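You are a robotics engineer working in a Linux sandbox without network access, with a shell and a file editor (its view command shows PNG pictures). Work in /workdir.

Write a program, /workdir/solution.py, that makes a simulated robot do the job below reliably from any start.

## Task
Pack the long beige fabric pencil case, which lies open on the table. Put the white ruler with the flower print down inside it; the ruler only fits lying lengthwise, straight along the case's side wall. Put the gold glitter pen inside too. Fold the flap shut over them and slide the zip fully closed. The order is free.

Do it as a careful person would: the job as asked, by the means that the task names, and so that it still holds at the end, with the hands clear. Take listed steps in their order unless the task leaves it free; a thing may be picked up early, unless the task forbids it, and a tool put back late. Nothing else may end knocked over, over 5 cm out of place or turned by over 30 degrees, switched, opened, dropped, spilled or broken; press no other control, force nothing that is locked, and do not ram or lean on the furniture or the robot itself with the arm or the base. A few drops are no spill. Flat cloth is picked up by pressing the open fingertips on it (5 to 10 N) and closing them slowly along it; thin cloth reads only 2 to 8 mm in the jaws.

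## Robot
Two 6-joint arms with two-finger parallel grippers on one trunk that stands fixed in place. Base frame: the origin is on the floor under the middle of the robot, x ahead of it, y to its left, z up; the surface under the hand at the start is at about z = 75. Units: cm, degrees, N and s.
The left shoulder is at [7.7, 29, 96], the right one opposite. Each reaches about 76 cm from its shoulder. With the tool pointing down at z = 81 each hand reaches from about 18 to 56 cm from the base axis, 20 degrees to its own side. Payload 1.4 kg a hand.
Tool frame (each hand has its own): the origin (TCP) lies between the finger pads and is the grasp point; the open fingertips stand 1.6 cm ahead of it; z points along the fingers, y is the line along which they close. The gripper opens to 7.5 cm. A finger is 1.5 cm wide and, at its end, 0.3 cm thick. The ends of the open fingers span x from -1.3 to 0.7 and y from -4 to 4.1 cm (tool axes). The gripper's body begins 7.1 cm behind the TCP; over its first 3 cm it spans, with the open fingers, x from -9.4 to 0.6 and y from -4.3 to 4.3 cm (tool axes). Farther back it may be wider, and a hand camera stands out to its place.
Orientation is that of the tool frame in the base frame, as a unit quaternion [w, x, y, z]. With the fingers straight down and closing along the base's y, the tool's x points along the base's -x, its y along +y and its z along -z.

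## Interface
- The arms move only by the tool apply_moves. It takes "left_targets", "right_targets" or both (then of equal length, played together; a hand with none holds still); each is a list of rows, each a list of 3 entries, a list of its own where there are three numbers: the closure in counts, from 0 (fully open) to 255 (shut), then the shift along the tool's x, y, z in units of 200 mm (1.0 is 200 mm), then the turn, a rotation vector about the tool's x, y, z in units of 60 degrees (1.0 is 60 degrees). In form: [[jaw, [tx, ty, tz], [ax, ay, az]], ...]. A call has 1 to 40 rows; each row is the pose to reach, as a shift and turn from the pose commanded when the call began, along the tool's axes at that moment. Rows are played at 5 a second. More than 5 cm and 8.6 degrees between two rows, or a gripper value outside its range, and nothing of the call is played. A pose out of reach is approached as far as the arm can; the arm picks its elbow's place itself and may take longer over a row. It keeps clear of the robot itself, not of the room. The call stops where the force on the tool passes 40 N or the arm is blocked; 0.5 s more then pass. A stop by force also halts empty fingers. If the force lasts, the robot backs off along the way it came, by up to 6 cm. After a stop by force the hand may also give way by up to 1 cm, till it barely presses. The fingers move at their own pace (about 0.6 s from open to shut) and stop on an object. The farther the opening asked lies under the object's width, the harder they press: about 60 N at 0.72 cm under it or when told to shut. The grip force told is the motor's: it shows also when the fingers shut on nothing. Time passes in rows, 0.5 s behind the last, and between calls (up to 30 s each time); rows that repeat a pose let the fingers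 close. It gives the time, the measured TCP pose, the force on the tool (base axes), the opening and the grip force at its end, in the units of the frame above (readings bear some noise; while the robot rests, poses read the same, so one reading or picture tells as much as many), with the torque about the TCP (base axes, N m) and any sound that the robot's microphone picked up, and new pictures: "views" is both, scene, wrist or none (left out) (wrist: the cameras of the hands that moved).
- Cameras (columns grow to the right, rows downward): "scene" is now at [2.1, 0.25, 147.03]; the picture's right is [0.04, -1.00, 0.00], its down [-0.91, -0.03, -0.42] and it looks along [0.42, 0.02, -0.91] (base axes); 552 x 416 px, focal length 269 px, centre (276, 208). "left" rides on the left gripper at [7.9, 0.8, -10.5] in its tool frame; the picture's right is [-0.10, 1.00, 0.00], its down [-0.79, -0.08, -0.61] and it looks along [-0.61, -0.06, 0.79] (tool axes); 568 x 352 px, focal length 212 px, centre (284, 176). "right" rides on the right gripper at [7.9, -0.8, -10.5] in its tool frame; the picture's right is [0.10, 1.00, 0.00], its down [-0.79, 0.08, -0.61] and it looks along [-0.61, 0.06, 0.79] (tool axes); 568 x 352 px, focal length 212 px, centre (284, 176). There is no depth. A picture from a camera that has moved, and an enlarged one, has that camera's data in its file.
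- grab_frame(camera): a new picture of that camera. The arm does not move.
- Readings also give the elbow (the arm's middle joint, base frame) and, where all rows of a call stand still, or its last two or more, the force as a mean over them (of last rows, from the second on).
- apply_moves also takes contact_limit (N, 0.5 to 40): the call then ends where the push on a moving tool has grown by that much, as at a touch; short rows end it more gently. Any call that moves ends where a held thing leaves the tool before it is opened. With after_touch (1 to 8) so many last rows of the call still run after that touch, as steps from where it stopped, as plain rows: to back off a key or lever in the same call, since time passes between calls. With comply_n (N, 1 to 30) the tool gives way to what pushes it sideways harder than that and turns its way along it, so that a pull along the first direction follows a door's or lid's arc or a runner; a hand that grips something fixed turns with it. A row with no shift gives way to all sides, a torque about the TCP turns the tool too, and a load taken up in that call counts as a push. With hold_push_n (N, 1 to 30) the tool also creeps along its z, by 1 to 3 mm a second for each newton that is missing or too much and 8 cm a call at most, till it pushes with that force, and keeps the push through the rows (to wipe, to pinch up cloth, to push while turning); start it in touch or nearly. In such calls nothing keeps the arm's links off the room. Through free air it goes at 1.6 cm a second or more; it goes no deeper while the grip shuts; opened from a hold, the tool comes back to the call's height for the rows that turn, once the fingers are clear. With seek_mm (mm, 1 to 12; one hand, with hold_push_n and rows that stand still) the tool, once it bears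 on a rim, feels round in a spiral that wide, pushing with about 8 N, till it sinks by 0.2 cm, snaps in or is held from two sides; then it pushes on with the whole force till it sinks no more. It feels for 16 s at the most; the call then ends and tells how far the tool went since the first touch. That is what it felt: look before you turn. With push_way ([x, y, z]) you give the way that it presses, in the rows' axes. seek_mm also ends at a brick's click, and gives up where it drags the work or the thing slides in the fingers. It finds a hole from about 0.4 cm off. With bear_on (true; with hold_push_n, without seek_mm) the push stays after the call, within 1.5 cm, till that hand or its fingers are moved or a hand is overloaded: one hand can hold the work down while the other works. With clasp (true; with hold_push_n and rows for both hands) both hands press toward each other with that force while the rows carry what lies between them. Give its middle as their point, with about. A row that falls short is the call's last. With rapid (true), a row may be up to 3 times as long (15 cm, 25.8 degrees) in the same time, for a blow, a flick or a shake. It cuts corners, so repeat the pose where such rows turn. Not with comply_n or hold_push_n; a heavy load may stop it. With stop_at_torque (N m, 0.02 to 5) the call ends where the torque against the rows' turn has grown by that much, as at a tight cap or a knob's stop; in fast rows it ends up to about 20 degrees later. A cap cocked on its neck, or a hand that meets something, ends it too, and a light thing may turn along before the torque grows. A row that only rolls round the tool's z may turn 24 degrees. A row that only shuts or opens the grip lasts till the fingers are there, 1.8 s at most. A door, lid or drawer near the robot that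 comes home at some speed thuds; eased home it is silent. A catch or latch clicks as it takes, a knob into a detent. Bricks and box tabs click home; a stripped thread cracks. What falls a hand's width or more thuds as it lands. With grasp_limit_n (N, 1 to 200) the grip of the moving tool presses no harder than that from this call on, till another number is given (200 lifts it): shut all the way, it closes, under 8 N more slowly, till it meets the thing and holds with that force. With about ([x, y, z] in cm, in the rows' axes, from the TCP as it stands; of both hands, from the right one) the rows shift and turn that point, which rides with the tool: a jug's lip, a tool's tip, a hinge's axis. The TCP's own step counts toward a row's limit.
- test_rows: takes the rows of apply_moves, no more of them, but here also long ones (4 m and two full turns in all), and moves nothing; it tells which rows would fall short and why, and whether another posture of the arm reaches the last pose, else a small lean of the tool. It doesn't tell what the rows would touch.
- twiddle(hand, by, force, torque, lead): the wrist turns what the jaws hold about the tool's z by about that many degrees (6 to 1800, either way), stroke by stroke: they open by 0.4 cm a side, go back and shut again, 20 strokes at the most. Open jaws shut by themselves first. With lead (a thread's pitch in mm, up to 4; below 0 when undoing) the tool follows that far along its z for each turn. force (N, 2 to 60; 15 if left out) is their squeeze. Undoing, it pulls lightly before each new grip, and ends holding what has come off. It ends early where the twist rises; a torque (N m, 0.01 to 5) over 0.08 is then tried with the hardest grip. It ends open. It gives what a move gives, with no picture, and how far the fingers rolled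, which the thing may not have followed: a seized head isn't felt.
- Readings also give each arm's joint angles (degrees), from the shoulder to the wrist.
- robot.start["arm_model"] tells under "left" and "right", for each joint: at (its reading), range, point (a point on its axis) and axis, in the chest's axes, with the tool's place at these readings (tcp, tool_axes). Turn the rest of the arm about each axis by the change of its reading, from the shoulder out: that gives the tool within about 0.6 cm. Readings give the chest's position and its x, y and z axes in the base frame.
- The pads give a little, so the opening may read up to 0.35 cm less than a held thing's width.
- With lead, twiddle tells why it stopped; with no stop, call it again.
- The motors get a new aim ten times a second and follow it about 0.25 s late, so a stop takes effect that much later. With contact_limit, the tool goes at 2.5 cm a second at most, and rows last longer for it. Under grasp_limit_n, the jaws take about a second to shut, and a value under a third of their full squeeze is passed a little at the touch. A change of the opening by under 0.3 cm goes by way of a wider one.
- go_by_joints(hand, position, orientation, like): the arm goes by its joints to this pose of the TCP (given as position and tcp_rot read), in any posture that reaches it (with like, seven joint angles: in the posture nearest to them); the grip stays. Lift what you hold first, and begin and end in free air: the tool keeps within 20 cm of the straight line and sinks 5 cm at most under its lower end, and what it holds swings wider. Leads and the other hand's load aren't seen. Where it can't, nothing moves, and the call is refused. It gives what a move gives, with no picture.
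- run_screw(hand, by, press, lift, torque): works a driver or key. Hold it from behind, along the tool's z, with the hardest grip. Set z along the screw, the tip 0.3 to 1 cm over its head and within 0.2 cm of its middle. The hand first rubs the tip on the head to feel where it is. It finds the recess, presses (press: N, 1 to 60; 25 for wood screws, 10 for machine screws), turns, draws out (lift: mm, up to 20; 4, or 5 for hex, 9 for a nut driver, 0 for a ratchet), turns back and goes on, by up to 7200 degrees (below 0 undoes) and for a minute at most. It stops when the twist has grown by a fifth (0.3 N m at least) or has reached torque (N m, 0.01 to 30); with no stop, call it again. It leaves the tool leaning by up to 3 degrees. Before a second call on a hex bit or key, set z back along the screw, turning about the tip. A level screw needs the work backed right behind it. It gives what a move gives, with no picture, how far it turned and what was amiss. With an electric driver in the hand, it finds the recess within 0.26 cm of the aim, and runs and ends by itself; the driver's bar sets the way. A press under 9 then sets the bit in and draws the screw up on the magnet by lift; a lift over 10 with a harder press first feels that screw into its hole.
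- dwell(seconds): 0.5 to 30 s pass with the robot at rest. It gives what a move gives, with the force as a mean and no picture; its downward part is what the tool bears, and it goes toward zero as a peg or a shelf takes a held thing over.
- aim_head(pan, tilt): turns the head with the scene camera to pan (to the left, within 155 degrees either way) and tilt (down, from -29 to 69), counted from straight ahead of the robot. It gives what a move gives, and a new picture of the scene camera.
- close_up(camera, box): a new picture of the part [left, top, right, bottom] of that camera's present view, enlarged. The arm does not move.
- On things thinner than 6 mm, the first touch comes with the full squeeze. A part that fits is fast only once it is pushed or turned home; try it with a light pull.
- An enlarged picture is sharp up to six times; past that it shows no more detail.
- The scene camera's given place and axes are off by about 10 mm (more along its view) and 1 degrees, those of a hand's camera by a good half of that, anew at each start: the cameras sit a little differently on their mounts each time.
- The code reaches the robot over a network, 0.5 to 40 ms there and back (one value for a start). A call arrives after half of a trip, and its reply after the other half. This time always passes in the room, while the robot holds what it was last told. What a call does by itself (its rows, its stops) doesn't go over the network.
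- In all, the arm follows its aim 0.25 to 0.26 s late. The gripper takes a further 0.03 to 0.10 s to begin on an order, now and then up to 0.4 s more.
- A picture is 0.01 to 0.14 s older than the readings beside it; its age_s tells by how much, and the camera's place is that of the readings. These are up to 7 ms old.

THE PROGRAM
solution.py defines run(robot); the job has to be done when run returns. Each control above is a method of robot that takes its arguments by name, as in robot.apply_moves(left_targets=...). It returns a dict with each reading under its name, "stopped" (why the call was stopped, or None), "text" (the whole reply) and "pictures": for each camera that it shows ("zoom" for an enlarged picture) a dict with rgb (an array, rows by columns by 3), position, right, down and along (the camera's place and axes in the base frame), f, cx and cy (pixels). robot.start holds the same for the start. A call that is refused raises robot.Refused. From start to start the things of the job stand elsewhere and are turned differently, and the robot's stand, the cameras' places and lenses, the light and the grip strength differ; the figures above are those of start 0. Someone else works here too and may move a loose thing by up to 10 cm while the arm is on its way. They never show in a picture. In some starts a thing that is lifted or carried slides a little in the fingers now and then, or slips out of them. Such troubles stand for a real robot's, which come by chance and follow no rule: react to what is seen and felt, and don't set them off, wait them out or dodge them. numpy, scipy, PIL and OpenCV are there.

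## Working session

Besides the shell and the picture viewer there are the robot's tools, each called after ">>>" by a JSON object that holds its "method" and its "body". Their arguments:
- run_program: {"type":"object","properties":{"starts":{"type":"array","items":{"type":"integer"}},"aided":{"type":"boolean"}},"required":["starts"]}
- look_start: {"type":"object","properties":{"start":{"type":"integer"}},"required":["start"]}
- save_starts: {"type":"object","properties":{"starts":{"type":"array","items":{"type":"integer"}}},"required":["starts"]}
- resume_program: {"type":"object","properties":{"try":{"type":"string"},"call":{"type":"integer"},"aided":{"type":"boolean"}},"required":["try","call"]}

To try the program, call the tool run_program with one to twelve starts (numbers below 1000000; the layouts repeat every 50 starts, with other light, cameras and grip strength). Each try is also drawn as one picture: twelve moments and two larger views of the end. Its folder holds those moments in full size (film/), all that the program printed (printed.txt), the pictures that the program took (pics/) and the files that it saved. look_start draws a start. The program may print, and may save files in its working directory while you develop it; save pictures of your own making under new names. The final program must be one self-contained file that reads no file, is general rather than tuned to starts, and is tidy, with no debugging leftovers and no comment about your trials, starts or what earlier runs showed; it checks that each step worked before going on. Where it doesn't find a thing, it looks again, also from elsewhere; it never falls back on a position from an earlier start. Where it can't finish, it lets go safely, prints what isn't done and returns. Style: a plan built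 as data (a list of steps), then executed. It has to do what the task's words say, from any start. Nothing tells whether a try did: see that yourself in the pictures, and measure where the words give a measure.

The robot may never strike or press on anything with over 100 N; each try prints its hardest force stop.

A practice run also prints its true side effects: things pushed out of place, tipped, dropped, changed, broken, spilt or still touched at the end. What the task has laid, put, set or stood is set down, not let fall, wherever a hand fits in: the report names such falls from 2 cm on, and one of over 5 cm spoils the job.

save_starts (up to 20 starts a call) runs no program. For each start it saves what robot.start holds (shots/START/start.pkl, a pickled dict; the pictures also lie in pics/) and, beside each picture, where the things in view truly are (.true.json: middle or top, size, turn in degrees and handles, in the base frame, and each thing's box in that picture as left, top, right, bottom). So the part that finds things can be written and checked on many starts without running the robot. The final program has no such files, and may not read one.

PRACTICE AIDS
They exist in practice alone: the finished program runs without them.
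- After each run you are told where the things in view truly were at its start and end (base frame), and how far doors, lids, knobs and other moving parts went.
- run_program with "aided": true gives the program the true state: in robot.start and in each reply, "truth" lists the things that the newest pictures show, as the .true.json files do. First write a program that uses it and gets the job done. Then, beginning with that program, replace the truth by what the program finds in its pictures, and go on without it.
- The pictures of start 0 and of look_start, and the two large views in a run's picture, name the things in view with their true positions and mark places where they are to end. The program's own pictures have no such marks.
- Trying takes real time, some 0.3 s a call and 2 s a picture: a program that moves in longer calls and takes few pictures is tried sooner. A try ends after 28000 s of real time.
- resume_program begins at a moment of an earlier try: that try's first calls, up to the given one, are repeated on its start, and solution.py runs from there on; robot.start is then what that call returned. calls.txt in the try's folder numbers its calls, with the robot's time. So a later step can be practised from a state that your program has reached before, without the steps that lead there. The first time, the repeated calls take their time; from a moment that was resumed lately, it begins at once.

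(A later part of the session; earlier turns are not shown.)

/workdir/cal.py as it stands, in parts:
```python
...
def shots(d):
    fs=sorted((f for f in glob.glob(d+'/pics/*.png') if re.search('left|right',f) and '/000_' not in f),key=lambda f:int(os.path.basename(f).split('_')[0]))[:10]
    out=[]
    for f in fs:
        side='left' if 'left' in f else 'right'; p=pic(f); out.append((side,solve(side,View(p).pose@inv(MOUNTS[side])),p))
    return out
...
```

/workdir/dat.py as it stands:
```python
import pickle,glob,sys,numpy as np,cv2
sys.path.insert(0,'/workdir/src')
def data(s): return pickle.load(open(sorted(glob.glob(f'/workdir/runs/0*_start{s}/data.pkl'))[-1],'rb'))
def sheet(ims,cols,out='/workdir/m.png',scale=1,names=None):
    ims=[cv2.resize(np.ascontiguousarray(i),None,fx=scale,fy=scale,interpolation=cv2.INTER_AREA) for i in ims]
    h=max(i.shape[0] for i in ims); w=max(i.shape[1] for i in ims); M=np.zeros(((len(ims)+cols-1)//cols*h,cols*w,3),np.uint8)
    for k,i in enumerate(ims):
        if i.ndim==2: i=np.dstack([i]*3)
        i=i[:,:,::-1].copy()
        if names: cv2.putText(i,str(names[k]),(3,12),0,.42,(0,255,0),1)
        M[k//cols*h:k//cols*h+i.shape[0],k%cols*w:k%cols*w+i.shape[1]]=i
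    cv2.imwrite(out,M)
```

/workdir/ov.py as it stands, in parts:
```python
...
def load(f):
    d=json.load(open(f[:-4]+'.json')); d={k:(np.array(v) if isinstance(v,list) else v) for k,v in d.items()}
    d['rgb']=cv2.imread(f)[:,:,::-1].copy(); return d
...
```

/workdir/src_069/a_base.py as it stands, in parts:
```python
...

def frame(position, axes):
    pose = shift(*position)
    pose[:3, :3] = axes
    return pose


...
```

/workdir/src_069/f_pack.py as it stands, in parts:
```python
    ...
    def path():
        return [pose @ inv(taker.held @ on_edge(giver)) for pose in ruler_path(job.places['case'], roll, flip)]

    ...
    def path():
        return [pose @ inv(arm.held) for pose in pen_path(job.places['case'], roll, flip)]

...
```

View /workdir/m.png

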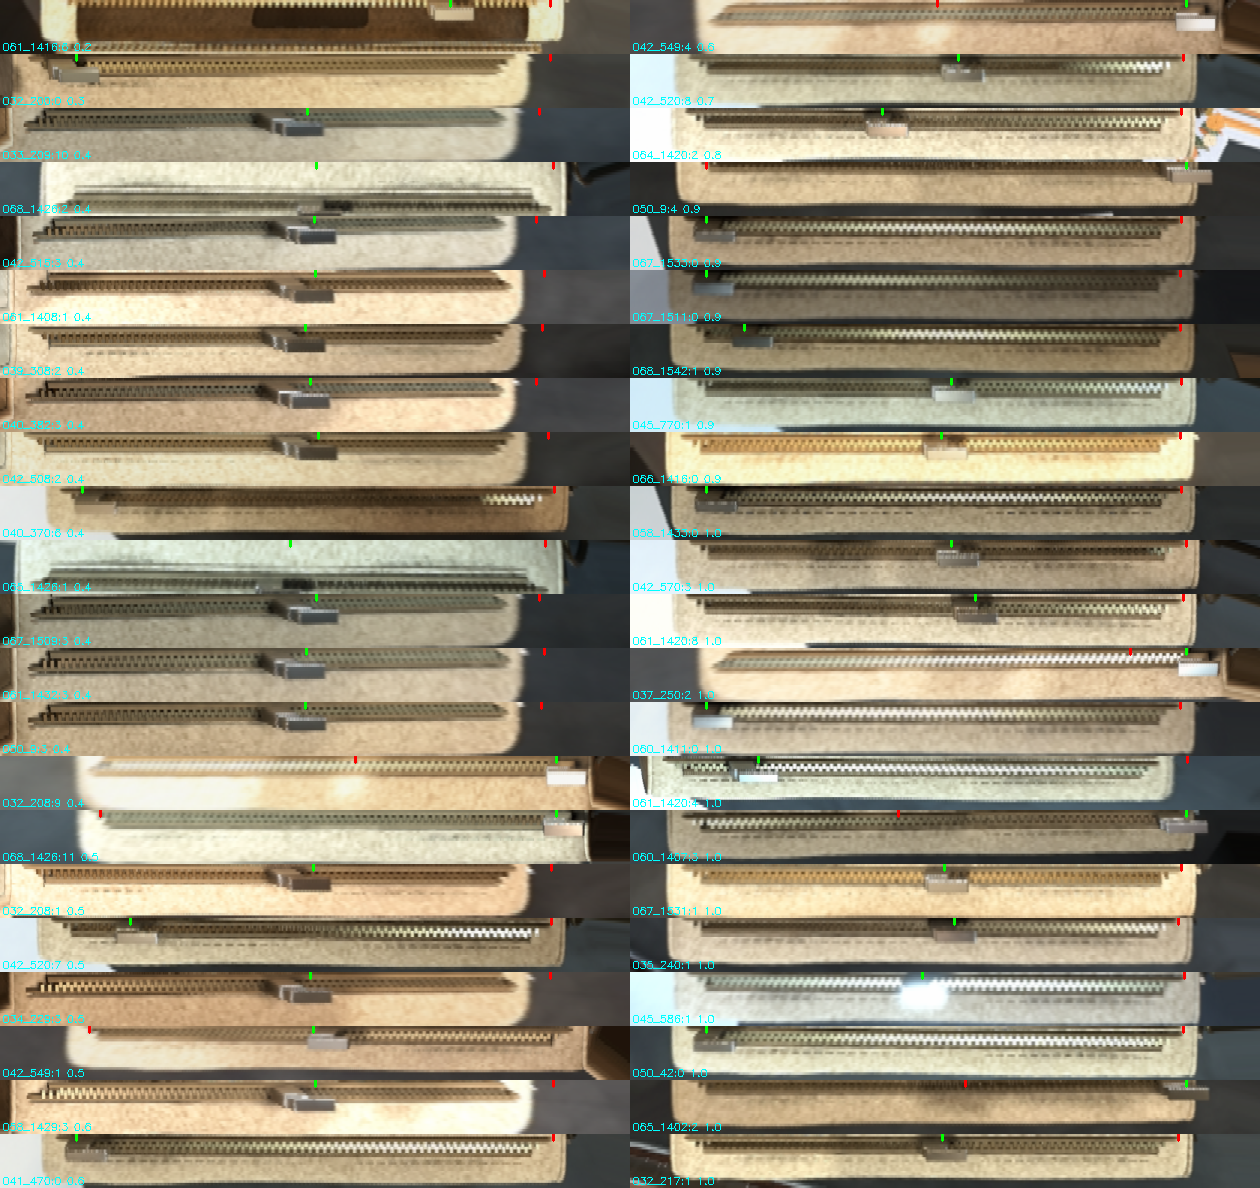

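```bash
cd /workdir; sed -n 95,104p runs/069_start1600/calls.txt | cut -c1-200; ls runs/069_start1600/film; ls runs/069_start1600/pics | tr '\n' ' '; cat fin.py | head -20; cat fin2.py | head -20
```

```text
95 162.6 s apply_moves
96 163.3 s apply_moves
97 164.0 s apply_moves
98 164.7 s apply_moves
99 166.3 s apply_moves
100 167.1 s apply_moves
101 167.8 s apply_moves
102 168.5 s apply_moves
103 169.2 s apply_moves
104 170.9 s apply_moves
00_0s.png
01_17s.png
02_40s.png
03_72s.png
04_89s.png
05_107s.png
06_133s.png
07_161s.png
08_191s.png
09_238s.png
10_284s.png
11_331s.png
000_left.json 000_left.png 000_right.json 000_right.png 000_scene.json 000_scene.png 004_scene.json 004_scene.png 005_zoom.json 005_zoom.png 006_zoom.json 006_zoom.png 007_zoom.json 007_zoom.png 008_zoom.json 008_zoom.png 009_zoom.json 009_zoom.png 010_zoom.json 010_zoom.png 011_zoom.json 011_zoom.png 014_left.json 014_left.png 016_left.json 016_left.png 019_left.json 019_left.png 021_left.json 021_left.png 023_left.json 023_left.png 027_right.json 027_right.png 030_right.json 030_right.png 032_right.json 032_right.png 035_right.json 035_right.png 037_right.json 037_right.png 043_left.json 043_left.png 046_left.json 046_left.png 056_left.json 056_left.png 069_left.json 069_left.png 073_right.json 073_right.png 086_right.json 086_right.png 092_right.json 092_right.png 103_right.json 103_right.png 115_left.json 115_left.png 130_left.json 130_left.png 142_left.json 142_left.png 145_left.json 145_left.png 146_zoom.json 146_zoom.png 150_right.json 150_right.png 159_left.json 159_left.png 179_left.json 179_left.png 180_zoom.json 180_zoom.png 182_left.json 182_left.png 192_right.json 192_right.png 213_left.json 213_left.png 214_zoom.json 214_zoom.png from dat import *
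import b_vision as V
from b_vision import *
np.set_printoptions(precision=2,suppress=True,linewidth=150)
sets=[]
for s in (53,70,80,55,61,67,86,94):
    for side in SIDES: sets.append((side,[d[2] for d in data(s) if d[1]==side and d[5]>7.4]))
for s in range(50):
    d=pickle.load(open(f'shots/{s}/start.pkl','rb'))
    for side in SIDES: sets.append((side,[d['pictures'][side]]))
if __name__=='__main__':
  import time; t=time.time()
  res=[find_mount(*s) for s in sets]
  E=np.array([[*(inv(MOUNTS[s[0]])@m)[:3,3],*rotation_vector(inv(MOUNTS[s[0]])@m),q] for s,(m,q) in zip(sets,res)])
  print(time.time()-t); print(E[:16]); print(np.median(E,0),E.mean(0),E.std(0))
  ims=[]
  for k in (0,1,6,7,16,17):
    side,p=sets[k]; v=View(p[-1],res[k][0]); im=cv2.resize(p[-1]['rgb'],None,fx=2,fy=2)
    for sg in(1,-1): cv2.polylines(im,[((v.project(finger(sg,7.5))*2+.5)*16).astype(np.int32)],False,(0,255,0),1,cv2.LINE_AA,4)
    ims.append(im[240:560,260:900])
from fin import *
from scipy.optimize import least_squares
def pts(side,pics,m):
    v=View(pics[0],m); logs=[np.log(cv2.GaussianBlur(p['rgb'].astype(np.float32),(0,0),.8)+15) for p in pics]; out=[]
    for sg in(1,-1):
        P,n=along_chain(v,inv(m),finger(sg,7.5),.15); u=v.project(P); st=np.arange(-3.5,3.6,.25)
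        px=u[:,None]+st[:,None]*n[:,None]
        S=np.mean([(lambda s:s/(s+.1))(norm(sample(l,px+.5*n[:,None])-sample(l,px-.5*n[:,None]),axis=-1)) for l in logs],0)
        b=S.argmax(1); ok=(S.max(1)>.4)&(b>0)&(b<len(st)-1)
        out.append(px[np.arange(len(b)),b][ok])
    return v,out
def dist(u,c):
    a,b=c[:-1],c[1:]; d=b-a; t=np.clip(((u[:,None]-a)*d).sum(2)/(d*d).sum(1),0,1)
    return norm(u[:,None]-a-t[...,None]*d,axis=2).min(1)
F0=V.FINGER.copy()
free=[(0,0),(1,0),(1,2),(2,0),(2,2),(3,1),(3,2),(4,1),(4,2),(5,1),(5,2),(6,1),(6,2),(7,1)]
for it in range(6):
    res=[find_mount(*s) for s in sets]
    E=np.array([[*(inv(MOUNTS[s[0]])@m)[:3,3],*rotation_vector(inv(MOUNTS[s[0]])@m),q] for s,(m,q) in zip(sets,res)])
    print(E.mean(0),E.std(0),E[:,6].min())
```

```bash
cd /workdir; cat > inside.py <<'E'
import sys,glob,json,cv2,numpy as np,os
# the hand's picture before the first fold (4 before the first zoom that follows a hand picture), and the last moment
A=[];B=[]
for d in sys.argv[1:]:
    fs=sorted(glob.glob(d+'/pics/*.png'),key=lambda f:int(os.path.basename(f).split('_')[0]))
    hand=lambda f:'left' in f or 'right' in f
    k=next(i for i,f in enumerate(fs) if 'zoom' in f and json.load(open(f[:-4]+'.json'))['position'][2]<120 and all(hand(g) for g in fs[i-5:i]))
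    im=cv2.imread(fs[k-4]).astype(np.float32); im=np.uint8(255*(im/255)**.6)[:290,60:510].copy()
    cv2.putText(im,d[14:],(4,16),0,.6,(0,0,255),2); A.append(im)
    im=cv2.imread(sorted(glob.glob(d+'/film/11_*'))[0]); im=cv2.resize(im,(450,int(450*im.shape[0]/im.shape[1])),interpolation=cv2.INTER_AREA); cv2.putText(im,d[14:],(4,16),0,.6,(0,0,255),2); B.append(im)
for L,n in ((A,'m.png'),(B,'m2.png')):
    L+=[0*L[0]]*(-len(L)%3); cv2.imwrite(n,np.vstack([np.hstack(L[i:i+3]) for i in range(0,len(L),3)]))
E
python inside.py runs/069_*
```

```text
(no output)
```

View /workdir/m.png

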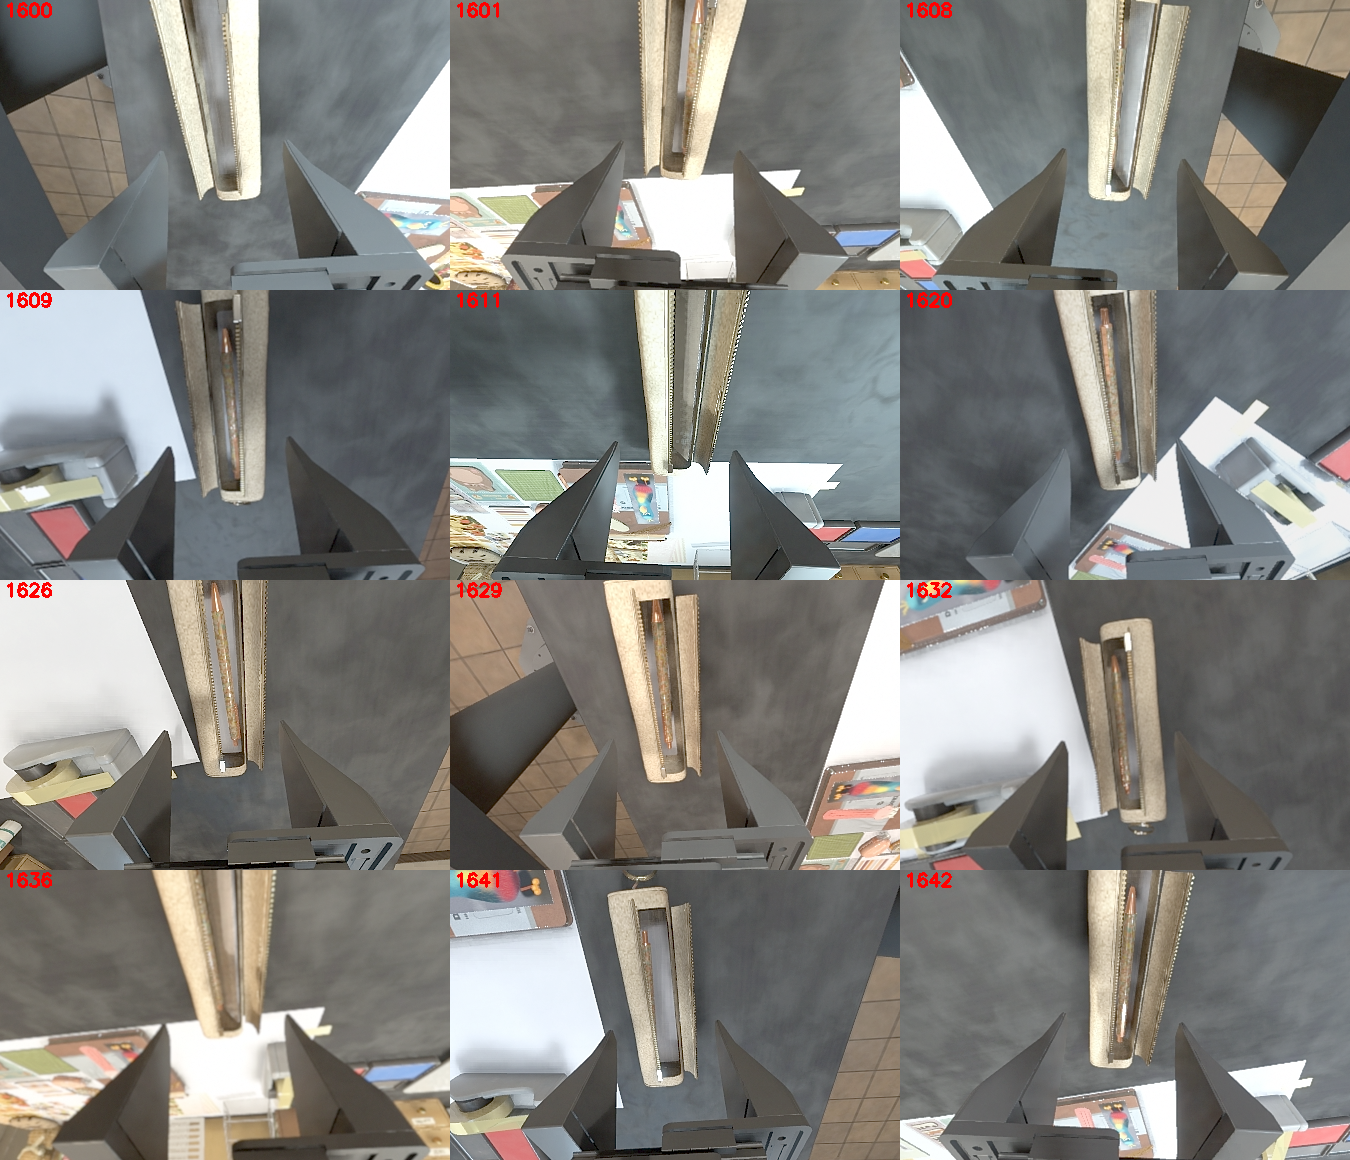

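View /workdir/m2.png

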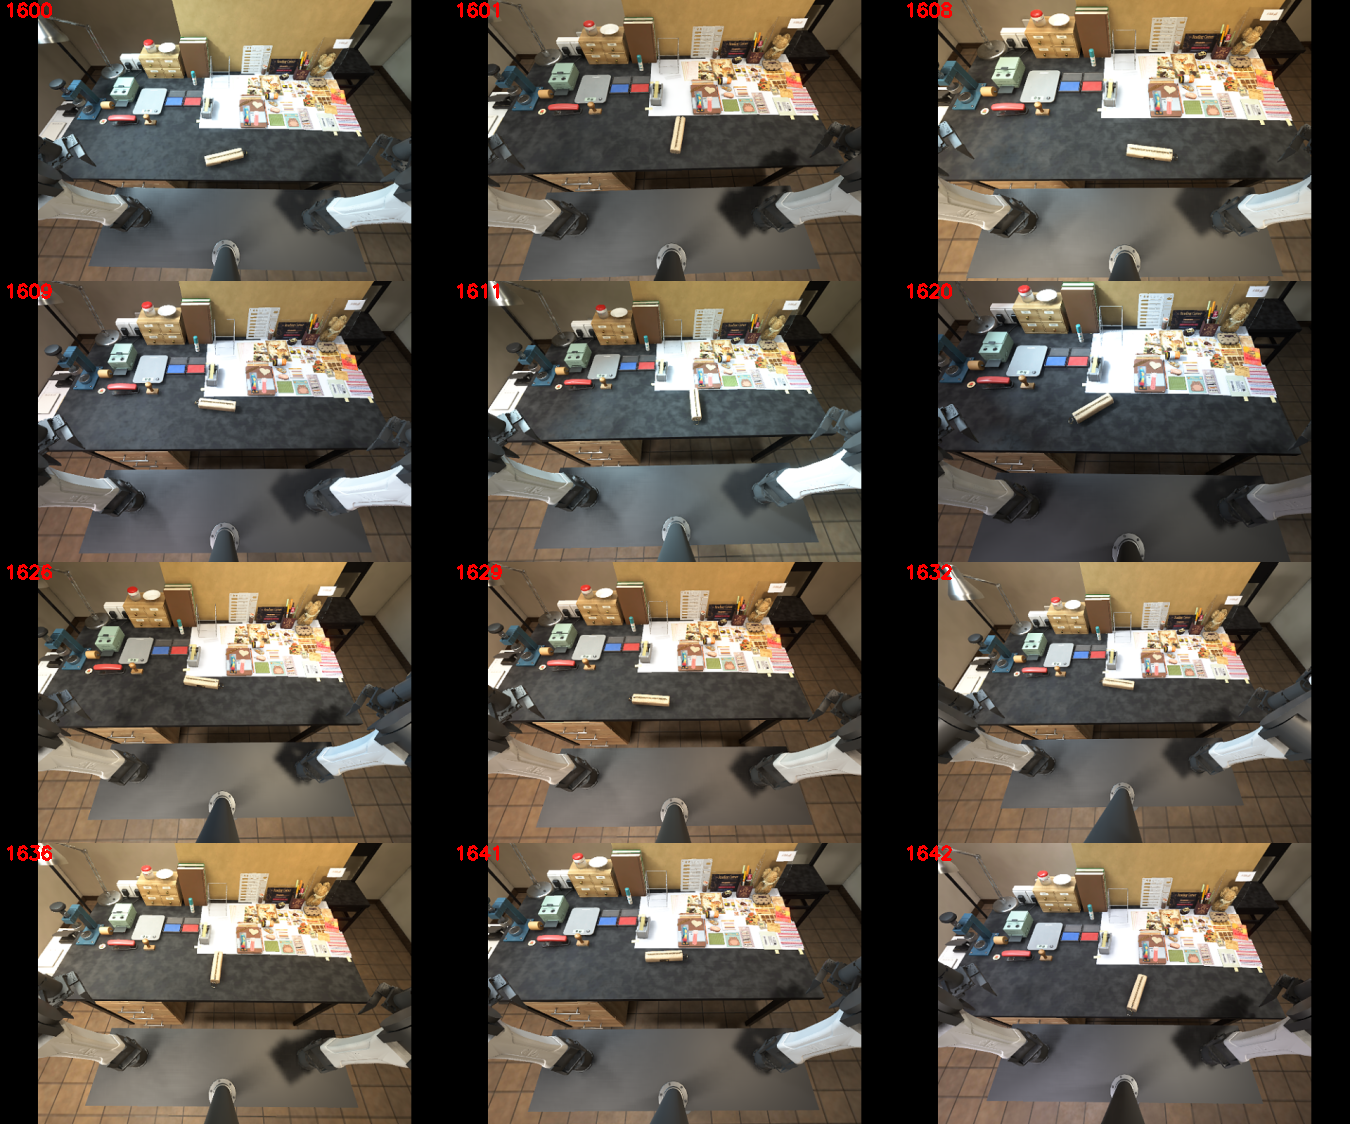

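>>> {"method": "run_program", "body": {"starts": [1602,1603,1604,1605,1606,1607,1610,1612,1613,1614,1615,1616]}}

```text
start 1602: the program ran to its end; ended at 356 s after 203 calls; force stops 0; side effects: none; picture: runs/070_start1602/film.png
truly, at the start (base frame, cm): floral ruler middle [38.1, 26.3, 75.1], turned -178.0 degrees; pencil case top [42.9, 8.8, 75.3], turned 60.0 degrees; glitter pen middle [32.8, -13.0, 75.6], turned 117.0 degrees; pencil case flap middle [45.7, 7.2, 78.9], turned to 110.0 degrees (shut 0.0, open 110.0); pencil case zip middle [39.1, 2.2, 79.5], slid to 16.0 (shut 0.0, open 16.0); key ring middle [48.7, 18.2, 76.9], turned to -0.2 degrees (shut -5.0, open 110.0); pencil case middle [42.9, 8.8, 77.0], turned 60.0 degrees; rubber stamp middle [60.0, 44.0, 78.9], turned -90.0 degrees; zebra bookmark middle [63.3, -17.2, 76.5], turned -90.0 degrees; bird bookmark middle [65.2, -11.6, 76.5], turned -90.0 degrees
truly, at the end (base frame, cm): pencil case top [42.5, 8.6, 75.3], turned 59.0 degrees; pencil case flap middle [43.5, 8.0, 78.7], turned to -0.0 degrees (shut 0.0, open 110.0); pencil case zip middle [46.8, 15.9, 79.5], slid to -0.0 (shut 0.0, open 16.0); rubber stamp middle [60.0, 44.0, 78.9], turned -90.0 degrees; stapler arm middle [60.5, 58.8, 79.1], turned to -0.0 degrees (shut 0.0, open 9.0)
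truly, parts that move: pencil case flap turns from 0 (shut) to 110 (open) degrees: 110 at the start, -0 to 110 on the way, -0 at the end; pencil case zip slides from 0 (shut) to 160 (open) mm: 160 at the start, -0 to 160 on the way, -0 at the end; key ring turns from -5 (shut) to 110 (open) degrees: -0.2 at the start, -3.8 to -0.2 on the way, -3.8 at the end; stapler arm turns from 0 (shut) to 9 (open) degrees: -0 at the start, -0 to -0 on the way, -0 at the end; pen button slides from 0 (shut) to 4 (open) mm: -0 at the start, -0 to -0 on the way, -0 at the end; letter scale tare button slides from 0 (shut) to 2 (open) mm: -0 at the start, -0 to -0 on the way, -0 at the end
Trying to put the pen into the case: the left arm stopped short: stopped in row 7 (left hand): the held thing left the tool; the commanded pose is now the measured one
The ruler and the pen are in the case, and its zip is closed.

start 1603: the program ran to its end; ended at 386 s after 218 calls; force stops 0; side effects: none; picture: runs/070_start1603/film.png
truly, at the start (base frame, cm): floral ruler middle [43.5, 9.4, 75.1], turned -100.0 degrees; pencil case top [55.0, -5.0, 75.3], turned -90.0 degrees; glitter pen middle [47.1, -6.2, 75.6], turned 67.0 degrees; pencil case flap middle [51.8, -5.0, 78.9], turned to 110.0 degrees (shut 0.0, open 110.0); key ring middle [54.6, -16.1, 76.9], turned to -0.2 degrees (shut -5.0, open 110.0); pencil case middle [55.0, -5.0, 77.0], turned -90.0 degrees; zebra bookmark middle [68.3, -22.2, 76.5], turned -90.0 degrees; bird bookmark middle [70.2, -16.6, 76.5], turned -90.0 degrees; rubber stamp middle [65.0, 39.0, 78.9], turned -90.0 degrees; wrapped craft mat middle [68.1, -33.9, 75.1], turned -91.0 degrees; stapler arm middle [65.5, 53.8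, 79.1], turned to -0.0 degrees (shut 0.0, open 9.0); wrapped notebook middle [72.4, -20.1, 75.8], turned -90.0 degrees; stapler middle [65.5, 54.0, 76.6], turned -84.0 degrees
truly, at the end (base frame, cm): pencil case top [55.2, -6.2, 75.3], turned -88.0 degrees; pencil case flap middle [54.0, -6.2, 78.7], turned to -0.0 degrees (shut 0.0, open 110.0); pencil case zip middle [55.6, -14.6, 79.5], slid to 0.0 (shut 0.0, open 16.0)
truly, parts that move: pencil case flap turns from 0 (shut) to 110 (open) degrees: 110 at the start, -0 to 110 on the way, -0 at the end; key ring turns from -5 (shut) to 110 (open) degrees: -0.2 at the start, -5 to -0.2 on the way, -5 at the end; stapler arm turns from 0 (shut) to 9 (open) degrees: -0 at the start, -0 to -0 on the way, -0 at the end; pencil case zip slides from 0 (shut) to 160 (open) mm: 160 at the start, -0 to 160 on the way, 0 at the end; pen button slides from 0 (shut) to 4 (open) mm: -0 at the start, -0 to -0 on the way, -0 at the end; letter scale tare button slides from 0 (shut) to 2 (open) mm: -0 at the start, -0 to -0 on the way, -0 at the end
The ruler and the pen are in the case, and its zip is closed.

start 1604: the program ran to its end; ended at 315 s after 190 calls; force stops 0; side effects: none; picture: runs/070_start1604/film.png
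truly, at the start (base frame, cm): floral ruler middle [29.7, 19.5, 75.1], turned 79.0 degrees; pencil case top [41.5, -11.4, 75.3], turned 45.0 degrees; glitter pen middle [35.9, -28.4, 75.6], turned 124.0 degrees; pencil case flap middle [43.8, -13.6, 78.9], turned to 110.0 degrees (shut 0.0, open 110.0); pencil case zip middle [36.2, -16.8, 79.5], slid to 16.0 (shut 0.0, open 16.0); pencil case middle [41.5, -11.4, 77.0], turned 45.0 degrees; key ring middle [49.5, -3.7, 76.9], turned to -0.2 degrees (shut -5.0, open 110.0); zebra bookmark middle [58.3, -22.2, 76.5], turned -90.0 degrees; wrapped craft mat middle [58.1, -33.9, 75.1], turned -91.0 degrees; bird bookmark middle [60.2, -16.6, 76.5], turned -90.0 degrees; wrapped notebook middle [62.4, -20.1, 75.8], turned -90.0 degrees; bear sticky note pack middle [57.6, -43.0, 75.2], turned -90.0 degrees; pencil middle [64.2, -28.4, 75.4], turned -180.0 degrees; glue tape roller middle [64.8, -33.3, 75.7], turned -90.0 degrees; tape dispenser middle [66.0, 6.5, 78.6], turned -4.0 degrees; heart corner bookmark middle [68.1, -23.6, 76.6], turned -90.0 degrees
truly, at the end (base frame, cm): pencil case top [41.2, -11.0, 75.3], turned 46.0 degrees; pencil case flap middle [42.1, -11.9, 78.7], turned to -0.0 degrees (shut 0.0, open 110.0); pencil case zip middle [47.0, -4.9, 79.5], slid to 0.0 (shut 0.0, open 16.0); stapler arm middle [55.5, 53.8, 79.1], turned to -0.0 degrees (shut 0.0, open 9.0); rubber stamp middle [55.0, 39.0, 78.9], turned -90.0 degrees; stapler middle [55.5, 54.0, 76.6], turned -84.0 degrees; rose badge blank middle [56.0, 67.5, 75.3], turned -90.0 degrees
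truly, parts that move: pencil case flap turns from 0 (shut) to 110 (open) degrees: 110 at the start, -0 to 110 on the way, -0 at the end; pencil case zip slides from 0 (shut) to 160 (open) mm: 160 at the start, -0 to 160 on the way, 0 at the end; key ring turns from -5 (shut) to 110 (open) degrees: -0.2 at the start, -3.4 to -0.2 on the way, -3.4 at the end; stapler arm turns from 0 (shut) to 9 (open) degrees: -0 at the start, -0 to -0 on the way, -0 at the end; pen button slides from 0 (shut) to 4 (open) mm: -0 at the start, -0 to -0 on the way, -0 at the end; letter scale tare button slides from 0 (shut) to 2 (open) mm: -0 at the start, -0 to -0 on the way, -0 at the end
The ruler and the pen are in the case, and its zip is closed.

start 1605: the program ran to its end; ended at 348 s after 192 calls; force stops 0; side effects: none; picture: runs/070_start1605/film.png
truly, at the start (base frame, cm): floral ruler middle [32.7, 14.5, 75.1], turned 145.0 degrees; pencil case top [46.3, -1.4, 75.3], turned 157.0 degrees; glitter pen middle [31.0, -15.2, 75.6], turned 76.0 degrees; pencil case flap middle [47.5, 1.5, 78.9], turned to 110.0 degrees (shut 0.0, open 110.0); key ring middle [36.2, 3.2, 76.9], turned to -0.2 degrees (shut -5.0, open 110.0); pencil case middle [46.3, -1.4, 77.0], turned 157.0 degrees; zebra bookmark middle [63.3, -12.2, 76.5], turned -90.0 degrees; wrapped craft mat middle [63.1, -23.9, 75.1], turned -91.0 degrees; bird bookmark middle [65.2, -6.6, 76.5], turned -90.0 degrees; wrapped notebook middle [67.4, -10.1, 75.8], turned -90.0 degrees; bear sticky note pack middle [62.6, -33.0, 75.2], turned -90.0 degrees; pencil middle [69.2, -18.4, 75.4], turned -180.0 degrees
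truly, at the end (base frame, cm): floral ruler middle [46.2, -0.8, 75.4], turned -112.0 degrees; pencil case top [46.2, -1.3, 75.3], turned 158.0 degrees; pencil case flap middle [46.6, -0.2, 78.7], turned to -0.0 degrees (shut 0.0, open 110.0); pencil case zip middle [38.3, 1.7, 79.5], slid to 0.0 (shut 0.0, open 16.0); rubber stamp middle [60.0, 49.0, 78.9], turned -90.0 degrees; stapler arm middle [60.5, 63.8, 79.1], turned to -0.0 degrees (shut 0.0, open 9.0); stapler middle [60.5, 64.0, 76.6], turned -84.0 degrees
truly, parts that move: pencil case flap turns from 0 (shut) to 110 (open) degrees: 110 at the start, 0 to 110 on the way, -0 at the end; key ring turns from -5 (shut) to 110 (open) degrees: -0.2 at the start, -3.4 to -0.2 on the way, -3.4 at the end; pencil case zip slides from 0 (shut) to 160 (open) mm: 160 at the start, -0 to 160 on the way, 0 at the end; pen button slides from 0 (shut) to 4 (open) mm: -0 at the start, -0 to -0 on the way, -0 at the end; stapler arm turns from 0 (shut) to 9 (open) degrees: -0 at the start, -0 to -0 on the way, -0 at the end
The ruler and the pen are in the case, and its zip is closed.

start 1606: the program ran to its end; ended at 339 s after 189 calls; force stops 0; side effects: none; picture: runs/070_start1606/film.png
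truly, at the start (base frame, cm): floral ruler middle [28.5, 6.6, 75.1], turned -169.0 degrees; pencil case top [38.9, -4.9, 75.3], turned -94.0 degrees; glitter pen middle [46.1, -28.1, 75.6], turned -150.0 degrees; pencil case flap middle [35.7, -4.7, 78.9], turned to 110.0 degrees (shut 0.0, open 110.0); pencil case zip middle [39.5, 2.6, 79.5], slid to 16.0 (shut 0.0, open 16.0); key ring middle [37.7, -15.9, 76.9], turned to -0.2 degrees (shut -5.0, open 110.0); pencil case middle [38.9, -4.9, 77.0], turned -94.0 degrees; zebra bookmark middle [58.3, -17.2, 76.5], turned -90.0 degrees; wrapped craft mat middle [58.1, -28.9, 75.1], turned -91.0 degrees; bird bookmark middle [60.2, -11.6, 76.5], turned -90.0 degrees; wrapped notebook middle [62.4, -15.1, 75.8], turned -90.0 degrees; bear sticky note pack middle [57.6, -38.0, 75.2], turned -90.0 degrees; pencil middle [64.2, -23.4, 75.4], turned -180.0 degrees; glue tape roller middle [64.8, -28.3, 75.7], turned -90.0 degrees; heart corner bookmark middle [68.1, -18.6, 76.6], turned -90.0 degrees; cat index tab pack middle [59.6, -45.7, 75.2], turned -89.0 degrees
truly, at the end (base frame, cm): floral ruler middle [38.3, -5.5, 75.4], turned 176.0 degrees; pencil case top [38.8, -5.3, 75.3], turned -94.0 degrees; pencil case flap middle [37.6, -5.2, 78.7], turned to -0.0 degrees (shut 0.0, open 110.0); pencil case zip middle [38.3, -13.7, 79.5], slid to 0.0 (shut 0.0, open 16.0); rubber stamp middle [55.0, 44.0, 78.9], turned -90.0 degrees; stapler arm middle [55.5, 58.8, 79.1], turned to -0.0 degrees (shut 0.0, open 9.0); stapler middle [55.5, 59.0, 76.6], turned -84.0 degrees; key ring middle [37.8, -16.2, 76.8], turned to -3.7 degrees (shut -5.0, open 110.0); clear sticky note pack middle [56.7, -58.0, 75.2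], turned -90.0 degrees; bear sticky note pack middle [57.6, -38.0, 75.2], turned -90.0 degrees; cat index tab pack middle [59.6, -45.7, 75.2], turned -89.0 degrees
truly, parts that move: pencil case flap turns from 0 (shut) to 110 (open) degrees: 110 at the start, -0 to 110 on the way, -0 at the end; pencil case zip slides from 0 (shut) to 160 (open) mm: 160 at the start, -0 to 160 on the way, 0 at the end; key ring turns from -5 (shut) to 110 (open) degrees: -0.2 at the start, -3.7 to -0.2 on the way, -3.7 at the end; stapler arm turns from 0 (shut) to 9 (open) degrees: -0 at the start, -0 to -0 on the way, -0 at the end; pen button slides from 0 (shut) to 4 (open) mm: -0 at the start, -0 to -0 on the way, -0 at the end
The ruler and the pen are in the case, and its zip is closed.

start 1607: the program ran to its end; ended at 308 s after 185 calls; force stops 0; side effects: none; picture: runs/070_start1607/film.png
truly, at the start (base frame, cm): floral ruler middle [46.8, 15.3, 75.1], turned -62.0 degrees; pencil case top [38.5, -12.4, 75.3], turned -150.0 degrees; glitter pen middle [43.4, -26.0, 75.6], turned -173.0 degrees; pencil case flap middle [36.9, -9.6, 78.9], turned to 110.0 degrees (shut 0.0, open 110.0); pencil case zip middle [45.1, -8.7, 79.5], slid to 16.0 (shut 0.0, open 16.0); key ring middle [28.7, -17.6, 76.9], turned to -0.2 degrees (shut -5.0, open 110.0); pencil case middle [38.5, -12.4, 77.0], turned -150.0 degrees; rubber stamp middle [55.0, 39.0, 78.9], turned -90.0 degrees; zebra bookmark middle [58.3, -22.2, 76.5], turned -90.0 degrees; stapler arm middle [55.5, 53.8, 79.1], turned to -0.0 degrees (shut 0.0, open 9.0); stapler middle [55.5, 54.0, 76.6], turned -84.0 degrees; bird bookmark middle [60.2, -16.6, 76.5], turned -90.0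 degrees; wrapped craft mat middle [58.1, -33.9, 75.1], turned -91.0 degrees; wrapped notebook middle [62.4, -20.1, 75.8], turned -90.0 degrees; letter scale tare button middle [62.9, 37.5, 76.9], slid to -0.0 (shut 0.0, open 0.2); pencil middle [64.2, -28.4, 75.4], turned -180.0 degrees
truly, at the end (base frame, cm): pencil case top [38.2, -12.5, 75.3], turned -151.0 degrees; pencil case flap middle [37.6, -11.4, 78.7], turned to -0.0 degrees (shut 0.0, open 110.0); pencil case zip middle [30.8, -16.6, 79.5], slid to 0.0 (shut 0.0, open 16.0); key ring middle [28.3, -17.4, 76.8], turned to -3.3 degrees (shut -5.0, open 110.0); stapler arm middle [55.5, 53.8, 79.1], turned to -0.0 degrees (shut 0.0, open 9.0); rubber stamp middle [55.0, 39.0, 78.9], turned -90.0 degrees; stapler middle [55.5, 54.0, 76.6], turned -84.0 degrees; bear sticky note pack middle [57.6, -43.0, 75.2], turned -90.0 degrees; clear sticky note pack middle [56.7, -63.0, 75.2], turned -90.0 degrees
truly, parts that move: pencil case flap turns from 0 (shut) to 110 (open) degrees: 110 at the start, -0 to 110 on the way, -0 at the end; pencil case zip slides from 0 (shut) to 160 (open) mm: 160 at the start, -0 to 160 on the way, 0 at the end; key ring turns from -5 (shut) to 110 (open) degrees: -0.2 at the start, -3.3 to -0.2 on the way, -3.3 at the end; stapler arm turns from 0 (shut) to 9 (open) degrees: -0 at the start, -0 to -0 on the way, -0 at the end; letter scale tare button slides from 0 (shut) to 2 (open) mm: -0 at the start, -0 to -0 on the way, -0 at the end; pen button slides from 0 (shut) to 4 (open) mm: -0 at the start, -0 to -0 on the way, -0 at the end; top pedestal drawer slides from 0 (shut) to 455 (open) mm: 0 at the start, 0 to 0 on the way, 0 at the end
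The ruler and the pen are in the case, and its zip is closed.

start 1610: the program ran to its end; ended at 398 s after 242 calls; force stops 0; side effects: none; picture: runs/070_start1610/film.png
truly, at the start (base frame, cm): floral ruler middle [32.7, 22.0, 75.1], turned 60.0 degrees; pencil case top [39.4, -9.3, 75.3], turned -148.0 degrees; glitter pen middle [29.6, -26.3, 75.6], turned -29.0 degrees; pencil case flap middle [37.7, -6.6, 78.9], turned to 110.0 degrees (shut 0.0, open 110.0); key ring middle [29.8, -14.8, 76.9], turned to -0.2 degrees (shut -5.0, open 110.0); pen button middle [23.2, -22.7, 75.5], slid to -0.0 (shut 0.0, open 0.4); pencil case middle [39.4, -9.3, 77.0], turned -148.0 degrees; zebra bookmark middle [58.3, -22.2, 76.5], turned -90.0 degrees; bird bookmark middle [60.2, -16.6, 76.5], turned -90.0 degrees; wrapped craft mat middle [58.1, -33.9, 75.1], turned -91.0 degrees; wrapped notebook middle [62.4, -20.1, 75.8], turned -90.0 degrees; pencil middle [64.2, -28.4, 75.4], turned -180.0 degrees; bear sticky note pack middle [57.6, -43.0, 75.2], turned -90.0 degrees; glue tape roller middle [64.8, -33.3, 75.7], turned -90.0 degrees; heart corner bookmark middle [68.1, -23.6, 76.6], turned -90.0 degrees; metal feather bookmark middle [69.6, -17.4, 76.6], turned -90.0 degrees
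truly, at the end (base frame, cm): pencil case top [38.7, -9.1, 75.3], turned -148.0 degrees; pencil case flap middle [38.1, -8.1, 78.7], turned to -0.0 degrees (shut 0.0, open 110.0); pencil case zip middle [31.6, -13.7, 79.5], slid to -0.0 (shut 0.0, open 16.0); key ring middle [29.3, -14.7, 76.8], turned to -3.4 degrees (shut -5.0, open 110.0); bear sticky note pack middle [57.6, -43.0, 75.2], turned -90.0 degrees; stapler arm middle [55.5, 53.8, 79.1], turned to -0.0 degrees (shut 0.0, open 9.0); clear sticky note pack middle [56.7, -63.0, 75.2], turned -90.0 degrees; cat index tab pack middle [59.6, -50.7, 75.2], turned -89.0 degrees; stapler middle [55.5, 54.0, 76.6], turned -84.0 degrees; rubber stamp middle [55.0, 39.0, 78.9], turned -90.0 degrees; wrapped craft mat middle [58.1, -33.9, 75.1], turned -91.0 degrees
truly, parts that move: pencil case flap turns from 0 (shut) to 110 (open) degrees: 110 at the start, -0 to 110 on the way, -0 at the end; key ring turns from -5 (shut) to 110 (open) degrees: -0.2 at the start, -3.4 to -0.2 on the way, -3.4 at the end; pen button slides from 0 (shut) to 4 (open) mm: -0 at the start, -0 to -0 on the way, -0 at the end; stapler arm turns from 0 (shut) to 9 (open) degrees: -0 at the start, -0 to -0 on the way, -0 at the end; pencil case zip slides from 0 (shut) to 160 (open) mm: 160 at the start, -0 to 160 on the way, -0 at the end; letter scale tare button slides from 0 (shut) to 2 (open) mm: -0 at the start, -0 to -0 on the way, -0 at the end
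Trying to put the ruler into the case: the second hand missed the ruler
The ruler and the pen are in the case, and its zip is closed.

start 1612: the program ran to its end; ended at 319 s after 180 calls; force stops 0; side effects: none; picture: runs/070_start1612/film.png
truly, at the start (base frame, cm): floral ruler middle [40.7, 25.4, 75.1], turned 121.0 degrees; pencil case top [39.6, 2.6, 75.3], turned -122.0 degrees; glitter pen middle [26.3, -6.5, 75.6], turned 88.0 degrees; pencil case flap middle [36.9, 4.3, 78.9], turned to 110.0 degrees (shut 0.0, open 110.0); key ring middle [33.4, -6.6, 76.9], turned to -0.2 degrees (shut -5.0, open 110.0); pen button middle [26.1, -13.9, 75.5], slid to -0.0 (shut 0.0, open 0.4); pencil case middle [39.6, 2.6, 77.0], turned -122.0 degrees; zebra bookmark middle [58.3, -12.1, 76.5], turned -90.0 degrees; bird bookmark middle [60.2, -6.5, 76.5], turned -90.0 degrees; wrapped craft mat middle [58.1, -23.9, 75.1], turned -91.0 degrees; wrapped notebook middle [62.4, -10.1, 75.8], turned -90.0 degrees; pencil middle [64.2, -18.4, 75.4], turned -180.0 degrees; bear sticky note pack middle [57.6, -33.0, 75.2], turned -90.0 degrees; glue tape roller middle [64.8, -23.2, 75.7], turned -90.0 degrees; heart corner bookmark middle [68.1, -13.5, 76.6], turned -90.0 degrees; tape dispenser middle [66.0, 16.5, 78.6], turned -4.0 degrees
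truly, at the end (base frame, cm): pencil case top [40.0, 2.5, 75.3], turned -122.0 degrees; pencil case flap middle [39.0, 3.2, 78.7], turned to -0.0 degrees (shut 0.0, open 110.0); pencil case zip middle [35.6, -4.7, 79.5], slid to 0.0 (shut 0.0, open 16.0); rubber stamp middle [55.0, 49.0, 78.9], turned -90.0 degrees; stapler arm middle [55.5, 63.9, 79.1], turned to -0.0 degrees (shut 0.0, open 9.0); stapler middle [55.5, 64.0, 76.6], turned -84.0 degrees; clear sticky note pack middle [56.7, -53.0, 75.2], turned -90.0 degrees
truly, parts that move: pencil case flap turns from 0 (shut) to 110 (open) degrees: 110 at the start, -0 to 110 on the way, -0 at the end; key ring turns from -5 (shut) to 110 (open) degrees: -0.2 at the start, -3.5 to -0.2 on the way, -3.5 at the end; pen button slides from 0 (shut) to 4 (open) mm: -0 at the start, -0 to -0 on the way, -0 at the end; stapler arm turns from 0 (shut) to 9 (open) degrees: -0 at the start, -0 to -0 on the way, -0 at the end; pencil case zip slides from 0 (shut) to 160 (open) mm: 160 at the start, -0 to 160 on the way, 0 at the end; letter scale tare button slides from 0 (shut) to 2 (open) mm: -0 at the start, -0 to -0 on the way, -0 at the end
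The ruler and the pen are in the case, and its zip is closed.

start 1613: the program ran to its end; ended at 308 s after 179 calls; force stops 0; side effects: none; picture: runs/070_start1613/film.png
truly, at the start (base frame, cm): floral ruler middle [43.3, 26.9, 75.1], turned -47.0 degrees; pencil case top [38.6, -5.4, 75.3], turned -23.0 degrees; glitter pen middle [39.1, -22.0, 75.6], turned -57.0 degrees; pencil case flap middle [37.3, -8.3, 78.9], turned to 110.0 degrees (shut 0.0, open 110.0); pencil case zip middle [31.7, -2.4, 79.5], slid to 16.0 (shut 0.0, open 16.0); pencil case middle [38.6, -5.4, 77.0], turned -23.0 degrees; key ring middle [48.7, -10.1, 76.9], turned to -0.2 degrees (shut -5.0, open 110.0); zebra bookmark middle [63.3, -17.2, 76.5], turned -90.0 degrees; bird bookmark middle [65.2, -11.6, 76.5], turned -90.0 degrees; wrapped craft mat middle [63.1, -28.9, 75.1], turned -91.0 degrees; wrapped notebook middle [67.4, -15.1, 75.8], turned -90.0 degrees
truly, at the end (base frame, cm): pencil case top [38.8, -5.5, 75.3], turned -24.0 degrees; pencil case flap middle [38.3, -6.6, 78.7], turned to -0.0 degrees (shut 0.0, open 110.0); pencil case zip middle [46.5, -8.9, 79.5], slid to 0.0 (shut 0.0, open 16.0)
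truly, parts that move: pencil case flap turns from 0 (shut) to 110 (open) degrees: 110 at the start, -0 to 110 on the way, -0 at the end; pencil case zip slides from 0 (shut) to 160 (open) mm: 160 at the start, -0 to 160 on the way, 0 at the end; key ring turns from -5 (shut) to 110 (open) degrees: -0.2 at the start, -3.2 to -0.2 on the way, -3.2 at the end; stapler arm turns from 0 (shut) to 9 (open) degrees: -0 at the start, -0 to -0 on the way, -0 at the end; pen button slides from 0 (shut) to 4 (open) mm: -0 at the start, -0 to -0 on the way, -0 at the end; letter scale tare button slides from 0 (shut) to 2 (open) mm: -0 at the start, -0 to -0 on the way, -0 at the end
The ruler and the pen are in the case, and its zip is closed.

start 1614: the program ran to its end; ended at 509 s after 300 calls; force stops 0; side effects: none; picture: runs/070_start1614/film.png
truly, at the start (base frame, cm): floral ruler middle [33.4, 8.2, 75.1], turned -33.0 degrees; pencil case top [46.5, 8.3, 75.3], turned -120.0 degrees; glitter pen middle [49.3, -8.3, 75.6], turned -34.0 degrees; pencil case flap middle [43.8, 9.9, 78.9], turned to 110.0 degrees (shut 0.0, open 110.0); key ring middle [40.6, -1.1, 76.9], turned to -0.2 degrees (shut -5.0, open 110.0); pencil case middle [46.5, 8.3, 77.0], turned -120.0 degrees; rubber stamp middle [60.0, 39.0, 78.9], turned -90.0 degrees
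truly, at the end (base frame, cm): floral ruler middle [46.2, 7.3, 75.4], turned 151.0 degrees; pencil case top [46.5, 6.8, 75.3], turned -119.0 degrees; pencil case flap middle [45.5, 7.4, 78.7], turned to -0.0 degrees (shut 0.0, open 110.0); pencil case zip middle [42.5, -0.6, 79.5], slid to 0.0 (shut 0.0, open 16.0); stapler arm middle [60.5, 53.9, 79.1], turned to -0.0 degrees (shut 0.0, open 9.0); rubber stamp middle [60.0, 39.0, 78.9], turned -90.0 degrees; stapler middle [60.5, 54.0, 76.6], turned -84.0 degrees
truly, parts that move: pencil case flap turns from 0 (shut) to 110 (open) degrees: 110 at the start, -0 to 110 on the way, -0 at the end; key ring turns from -5 (shut) to 110 (open) degrees: -0.2 at the start, -5 to -0.2 on the way, -5 at the end; stapler arm turns from 0 (shut) to 9 (open) degrees: -0 at the start, -0 to -0 on the way, -0 at the end; pencil case zip slides from 0 (shut) to 160 (open) mm: 160 at the start, -0 to 160 on the way, 0 at the end; pen button slides from 0 (shut) to 4 (open) mm: -0 at the start, -0 to -0 on the way, -0 at the end; letter scale tare button slides from 0 (shut) to 2 (open) mm: -0 at the start, -0 to -0 on the way, -0 at the end
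Trying to put the pen into the case: the pen is not where it was
Trying to close the zip: the slider has not moved on
The ruler and the pen are in the case, and its zip is closed.

start 1615: the program ran to its end; ended at 357 s after 208 calls; force stops 0; side effects: none; picture: runs/070_start1615/film.png
truly, at the start (base frame, cm): floral ruler middle [41.2, 23.9, 75.1], turned 176.0 degrees; pencil case top [45.7, 3.6, 75.3], turned 91.0 degrees; glitter pen middle [44.5, -18.4, 75.6], turned 27.0 degrees; pencil case flap middle [48.9, 3.7, 78.9], turned to 110.0 degrees (shut 0.0, open 110.0); key ring middle [45.8, 14.7, 76.9], turned to -0.2 degrees (shut -5.0, open 110.0); pencil case middle [45.7, 3.6, 77.0], turned 91.0 degrees; rubber stamp middle [55.0, 44.0, 78.9], turned -90.0 degrees; tape dispenser middle [66.0, 11.5, 78.6], turned -4.0 degrees; zebra bookmark middle [58.3, -17.1, 76.5], turned -90.0 degrees; bird bookmark middle [60.2, -11.5, 76.5], turned -90.0 degrees; wrapped notebook middle [62.4, -15.1, 75.8], turned -90.0 degrees
truly, at the end (base frame, cm): pencil case top [45.7, 3.3, 75.3], turned 90.0 degrees; pencil case flap middle [46.9, 3.3, 78.7], turned to -0.0 degrees (shut 0.0, open 110.0); pencil case zip middle [45.7, 11.8, 79.5], slid to 0.0 (shut 0.0, open 16.0); rubber stamp middle [55.0, 44.0, 78.9], turned -90.0 degrees; stapler arm middle [55.5, 58.9, 79.1], turned to -0.0 degrees (shut 0.0, open 9.0); stapler middle [55.5, 59.0, 76.6], turned -84.0 degrees; clear sticky note pack middle [56.7, -58.0, 75.2], turned -90.0 degrees; bear sticky note pack middle [57.6, -38.0, 75.2], turned -90.0 degrees; cat index tab pack middle [59.6, -45.7, 75.2], turned -89.0 degrees
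truly, parts that move: pencil case flap turns from 0 (shut) to 110 (open) degrees: 110 at the start, -0 to 110 on the way, -0 at the end; key ring turns from -5 (shut) to 110 (open) degrees: -0.2 at the start, -4.2 to -0.2 on the way, -4.2 at the end; stapler arm turns from 0 (shut) to 9 (open) degrees: -0 at the start, -0 to -0 on the way, -0 at the end; pencil case zip slides from 0 (shut) to 160 (open) mm: 160 at the start, -0 to 160 on the way, 0 at the end; pen button slides from 0 (shut) to 4 (open) mm: -0 at the start, -0 to -0 on the way, -0 at the end; letter scale tare button slides from 0 (shut) to 2 (open) mm: -0 at the start, -0 to -0 on the way, -0 at the end
Trying to put the ruler into the case: the left arm stopped short: stopped in row 12 (left hand): the held thing left the tool; the commanded pose is now the measured one
The ruler and the pen are in the case, and its zip is closed.

start 1616: the program ran to its end; ended at 331 s after 183 calls; force stops 0; side effects: none; picture: runs/070_start1616/film.png
truly, at the start (base frame, cm): floral ruler middle [28.5, 24.1, 75.1], turned -58.0 degrees; pencil case top [36.2, 6.5, 75.3], turned -32.0 degrees; glitter pen middle [42.1, -9.3, 75.6], turned -173.0 degrees; pencil case flap middle [34.5, 3.8, 78.9], turned to 110.0 degrees (shut 0.0, open 110.0); pencil case zip middle [29.8, 10.5, 79.5], slid to 16.0 (shut 0.0, open 16.0); pencil case middle [36.2, 6.5, 77.0], turned -32.0 degrees; key ring middle [45.4, 0.3, 76.9], turned to -0.2 degrees (shut -5.0, open 110.0); rubber stamp middle [55.0, 44.0, 78.9], turned -90.0 degrees; tape dispenser middle [66.0, 11.5, 78.6], turned -4.0 degrees; zebra bookmark middle [58.3, -17.1, 76.5], turned -90.0 degrees; bird bookmark middle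 [60.2, -11.5, 76.5], turned -90.0 degrees; letter scale tare button middle [62.9, 42.5, 76.9], slid to -0.0 (shut 0.0, open 0.2); wrapped notebook middle [62.4, -15.1, 75.8], turned -90.0 degrees; wrapped craft mat middle [58.1, -28.9, 75.1], turned -91.0 degrees
truly, at the end (base frame, cm): pencil case top [36.4, 6.2, 75.3], turned -32.0 degrees; pencil case flap middle [35.7, 5.2, 78.7], turned to -0.0 degrees (shut 0.0, open 110.0); pencil case zip middle [43.6, 1.8, 79.5], slid to 0.0 (shut 0.0, open 16.0); rubber stamp middle [55.0, 44.0, 78.9], turned -90.0 degrees; stapler arm middle [55.5, 58.9, 79.1], turned to -0.0 degrees (shut 0.0, open 9.0); clear sticky note pack middle [56.7, -58.0, 75.2], turned -90.0 degrees; stapler middle [55.5, 59.0, 76.6], turned -84.0 degrees; bear sticky note pack middle [57.6, -38.0, 75.2], turned -90.0 degrees; cat index tab pack middle [59.6, -45.7, 75.2], turned -89.0 degrees
truly, parts that move: pencil case flap turns from 0 (shut) to 110 (open) degrees: 110 at the start, -0 to 110 on the way, -0 at the end; pencil case zip slides from 0 (shut) to 160 (open) mm: 160 at the start, -0 to 160 on the way, 0 at the end; key ring turns from -5 (shut) to 110 (open) degrees: -0.2 at the start, -3.4 to -0.2 on the way, -3.4 at the end; letter scale tare button slides from 0 (shut) to 2 (open) mm: -0 at the start, -0 to -0 on the way, -0 at the end; stapler arm turns from 0 (shut) to 9 (open) degrees: -0 at the start, -0 to -0 on the way, -0 at the end; pen button slides from 0 (shut) to 4 (open) mm: -0 at the start, -0 to -0 on the way, -0 at the end; top pedestal drawer slides from 0 (shut) to 455 (open) mm: 0 at the start, 0 to 0 on the way, 0 at the end
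The ruler and the pen are in the case, and its zip is closed.
```

```bash
cd /workdir; python inside.py runs/070_*
```

```text
(no output)
```

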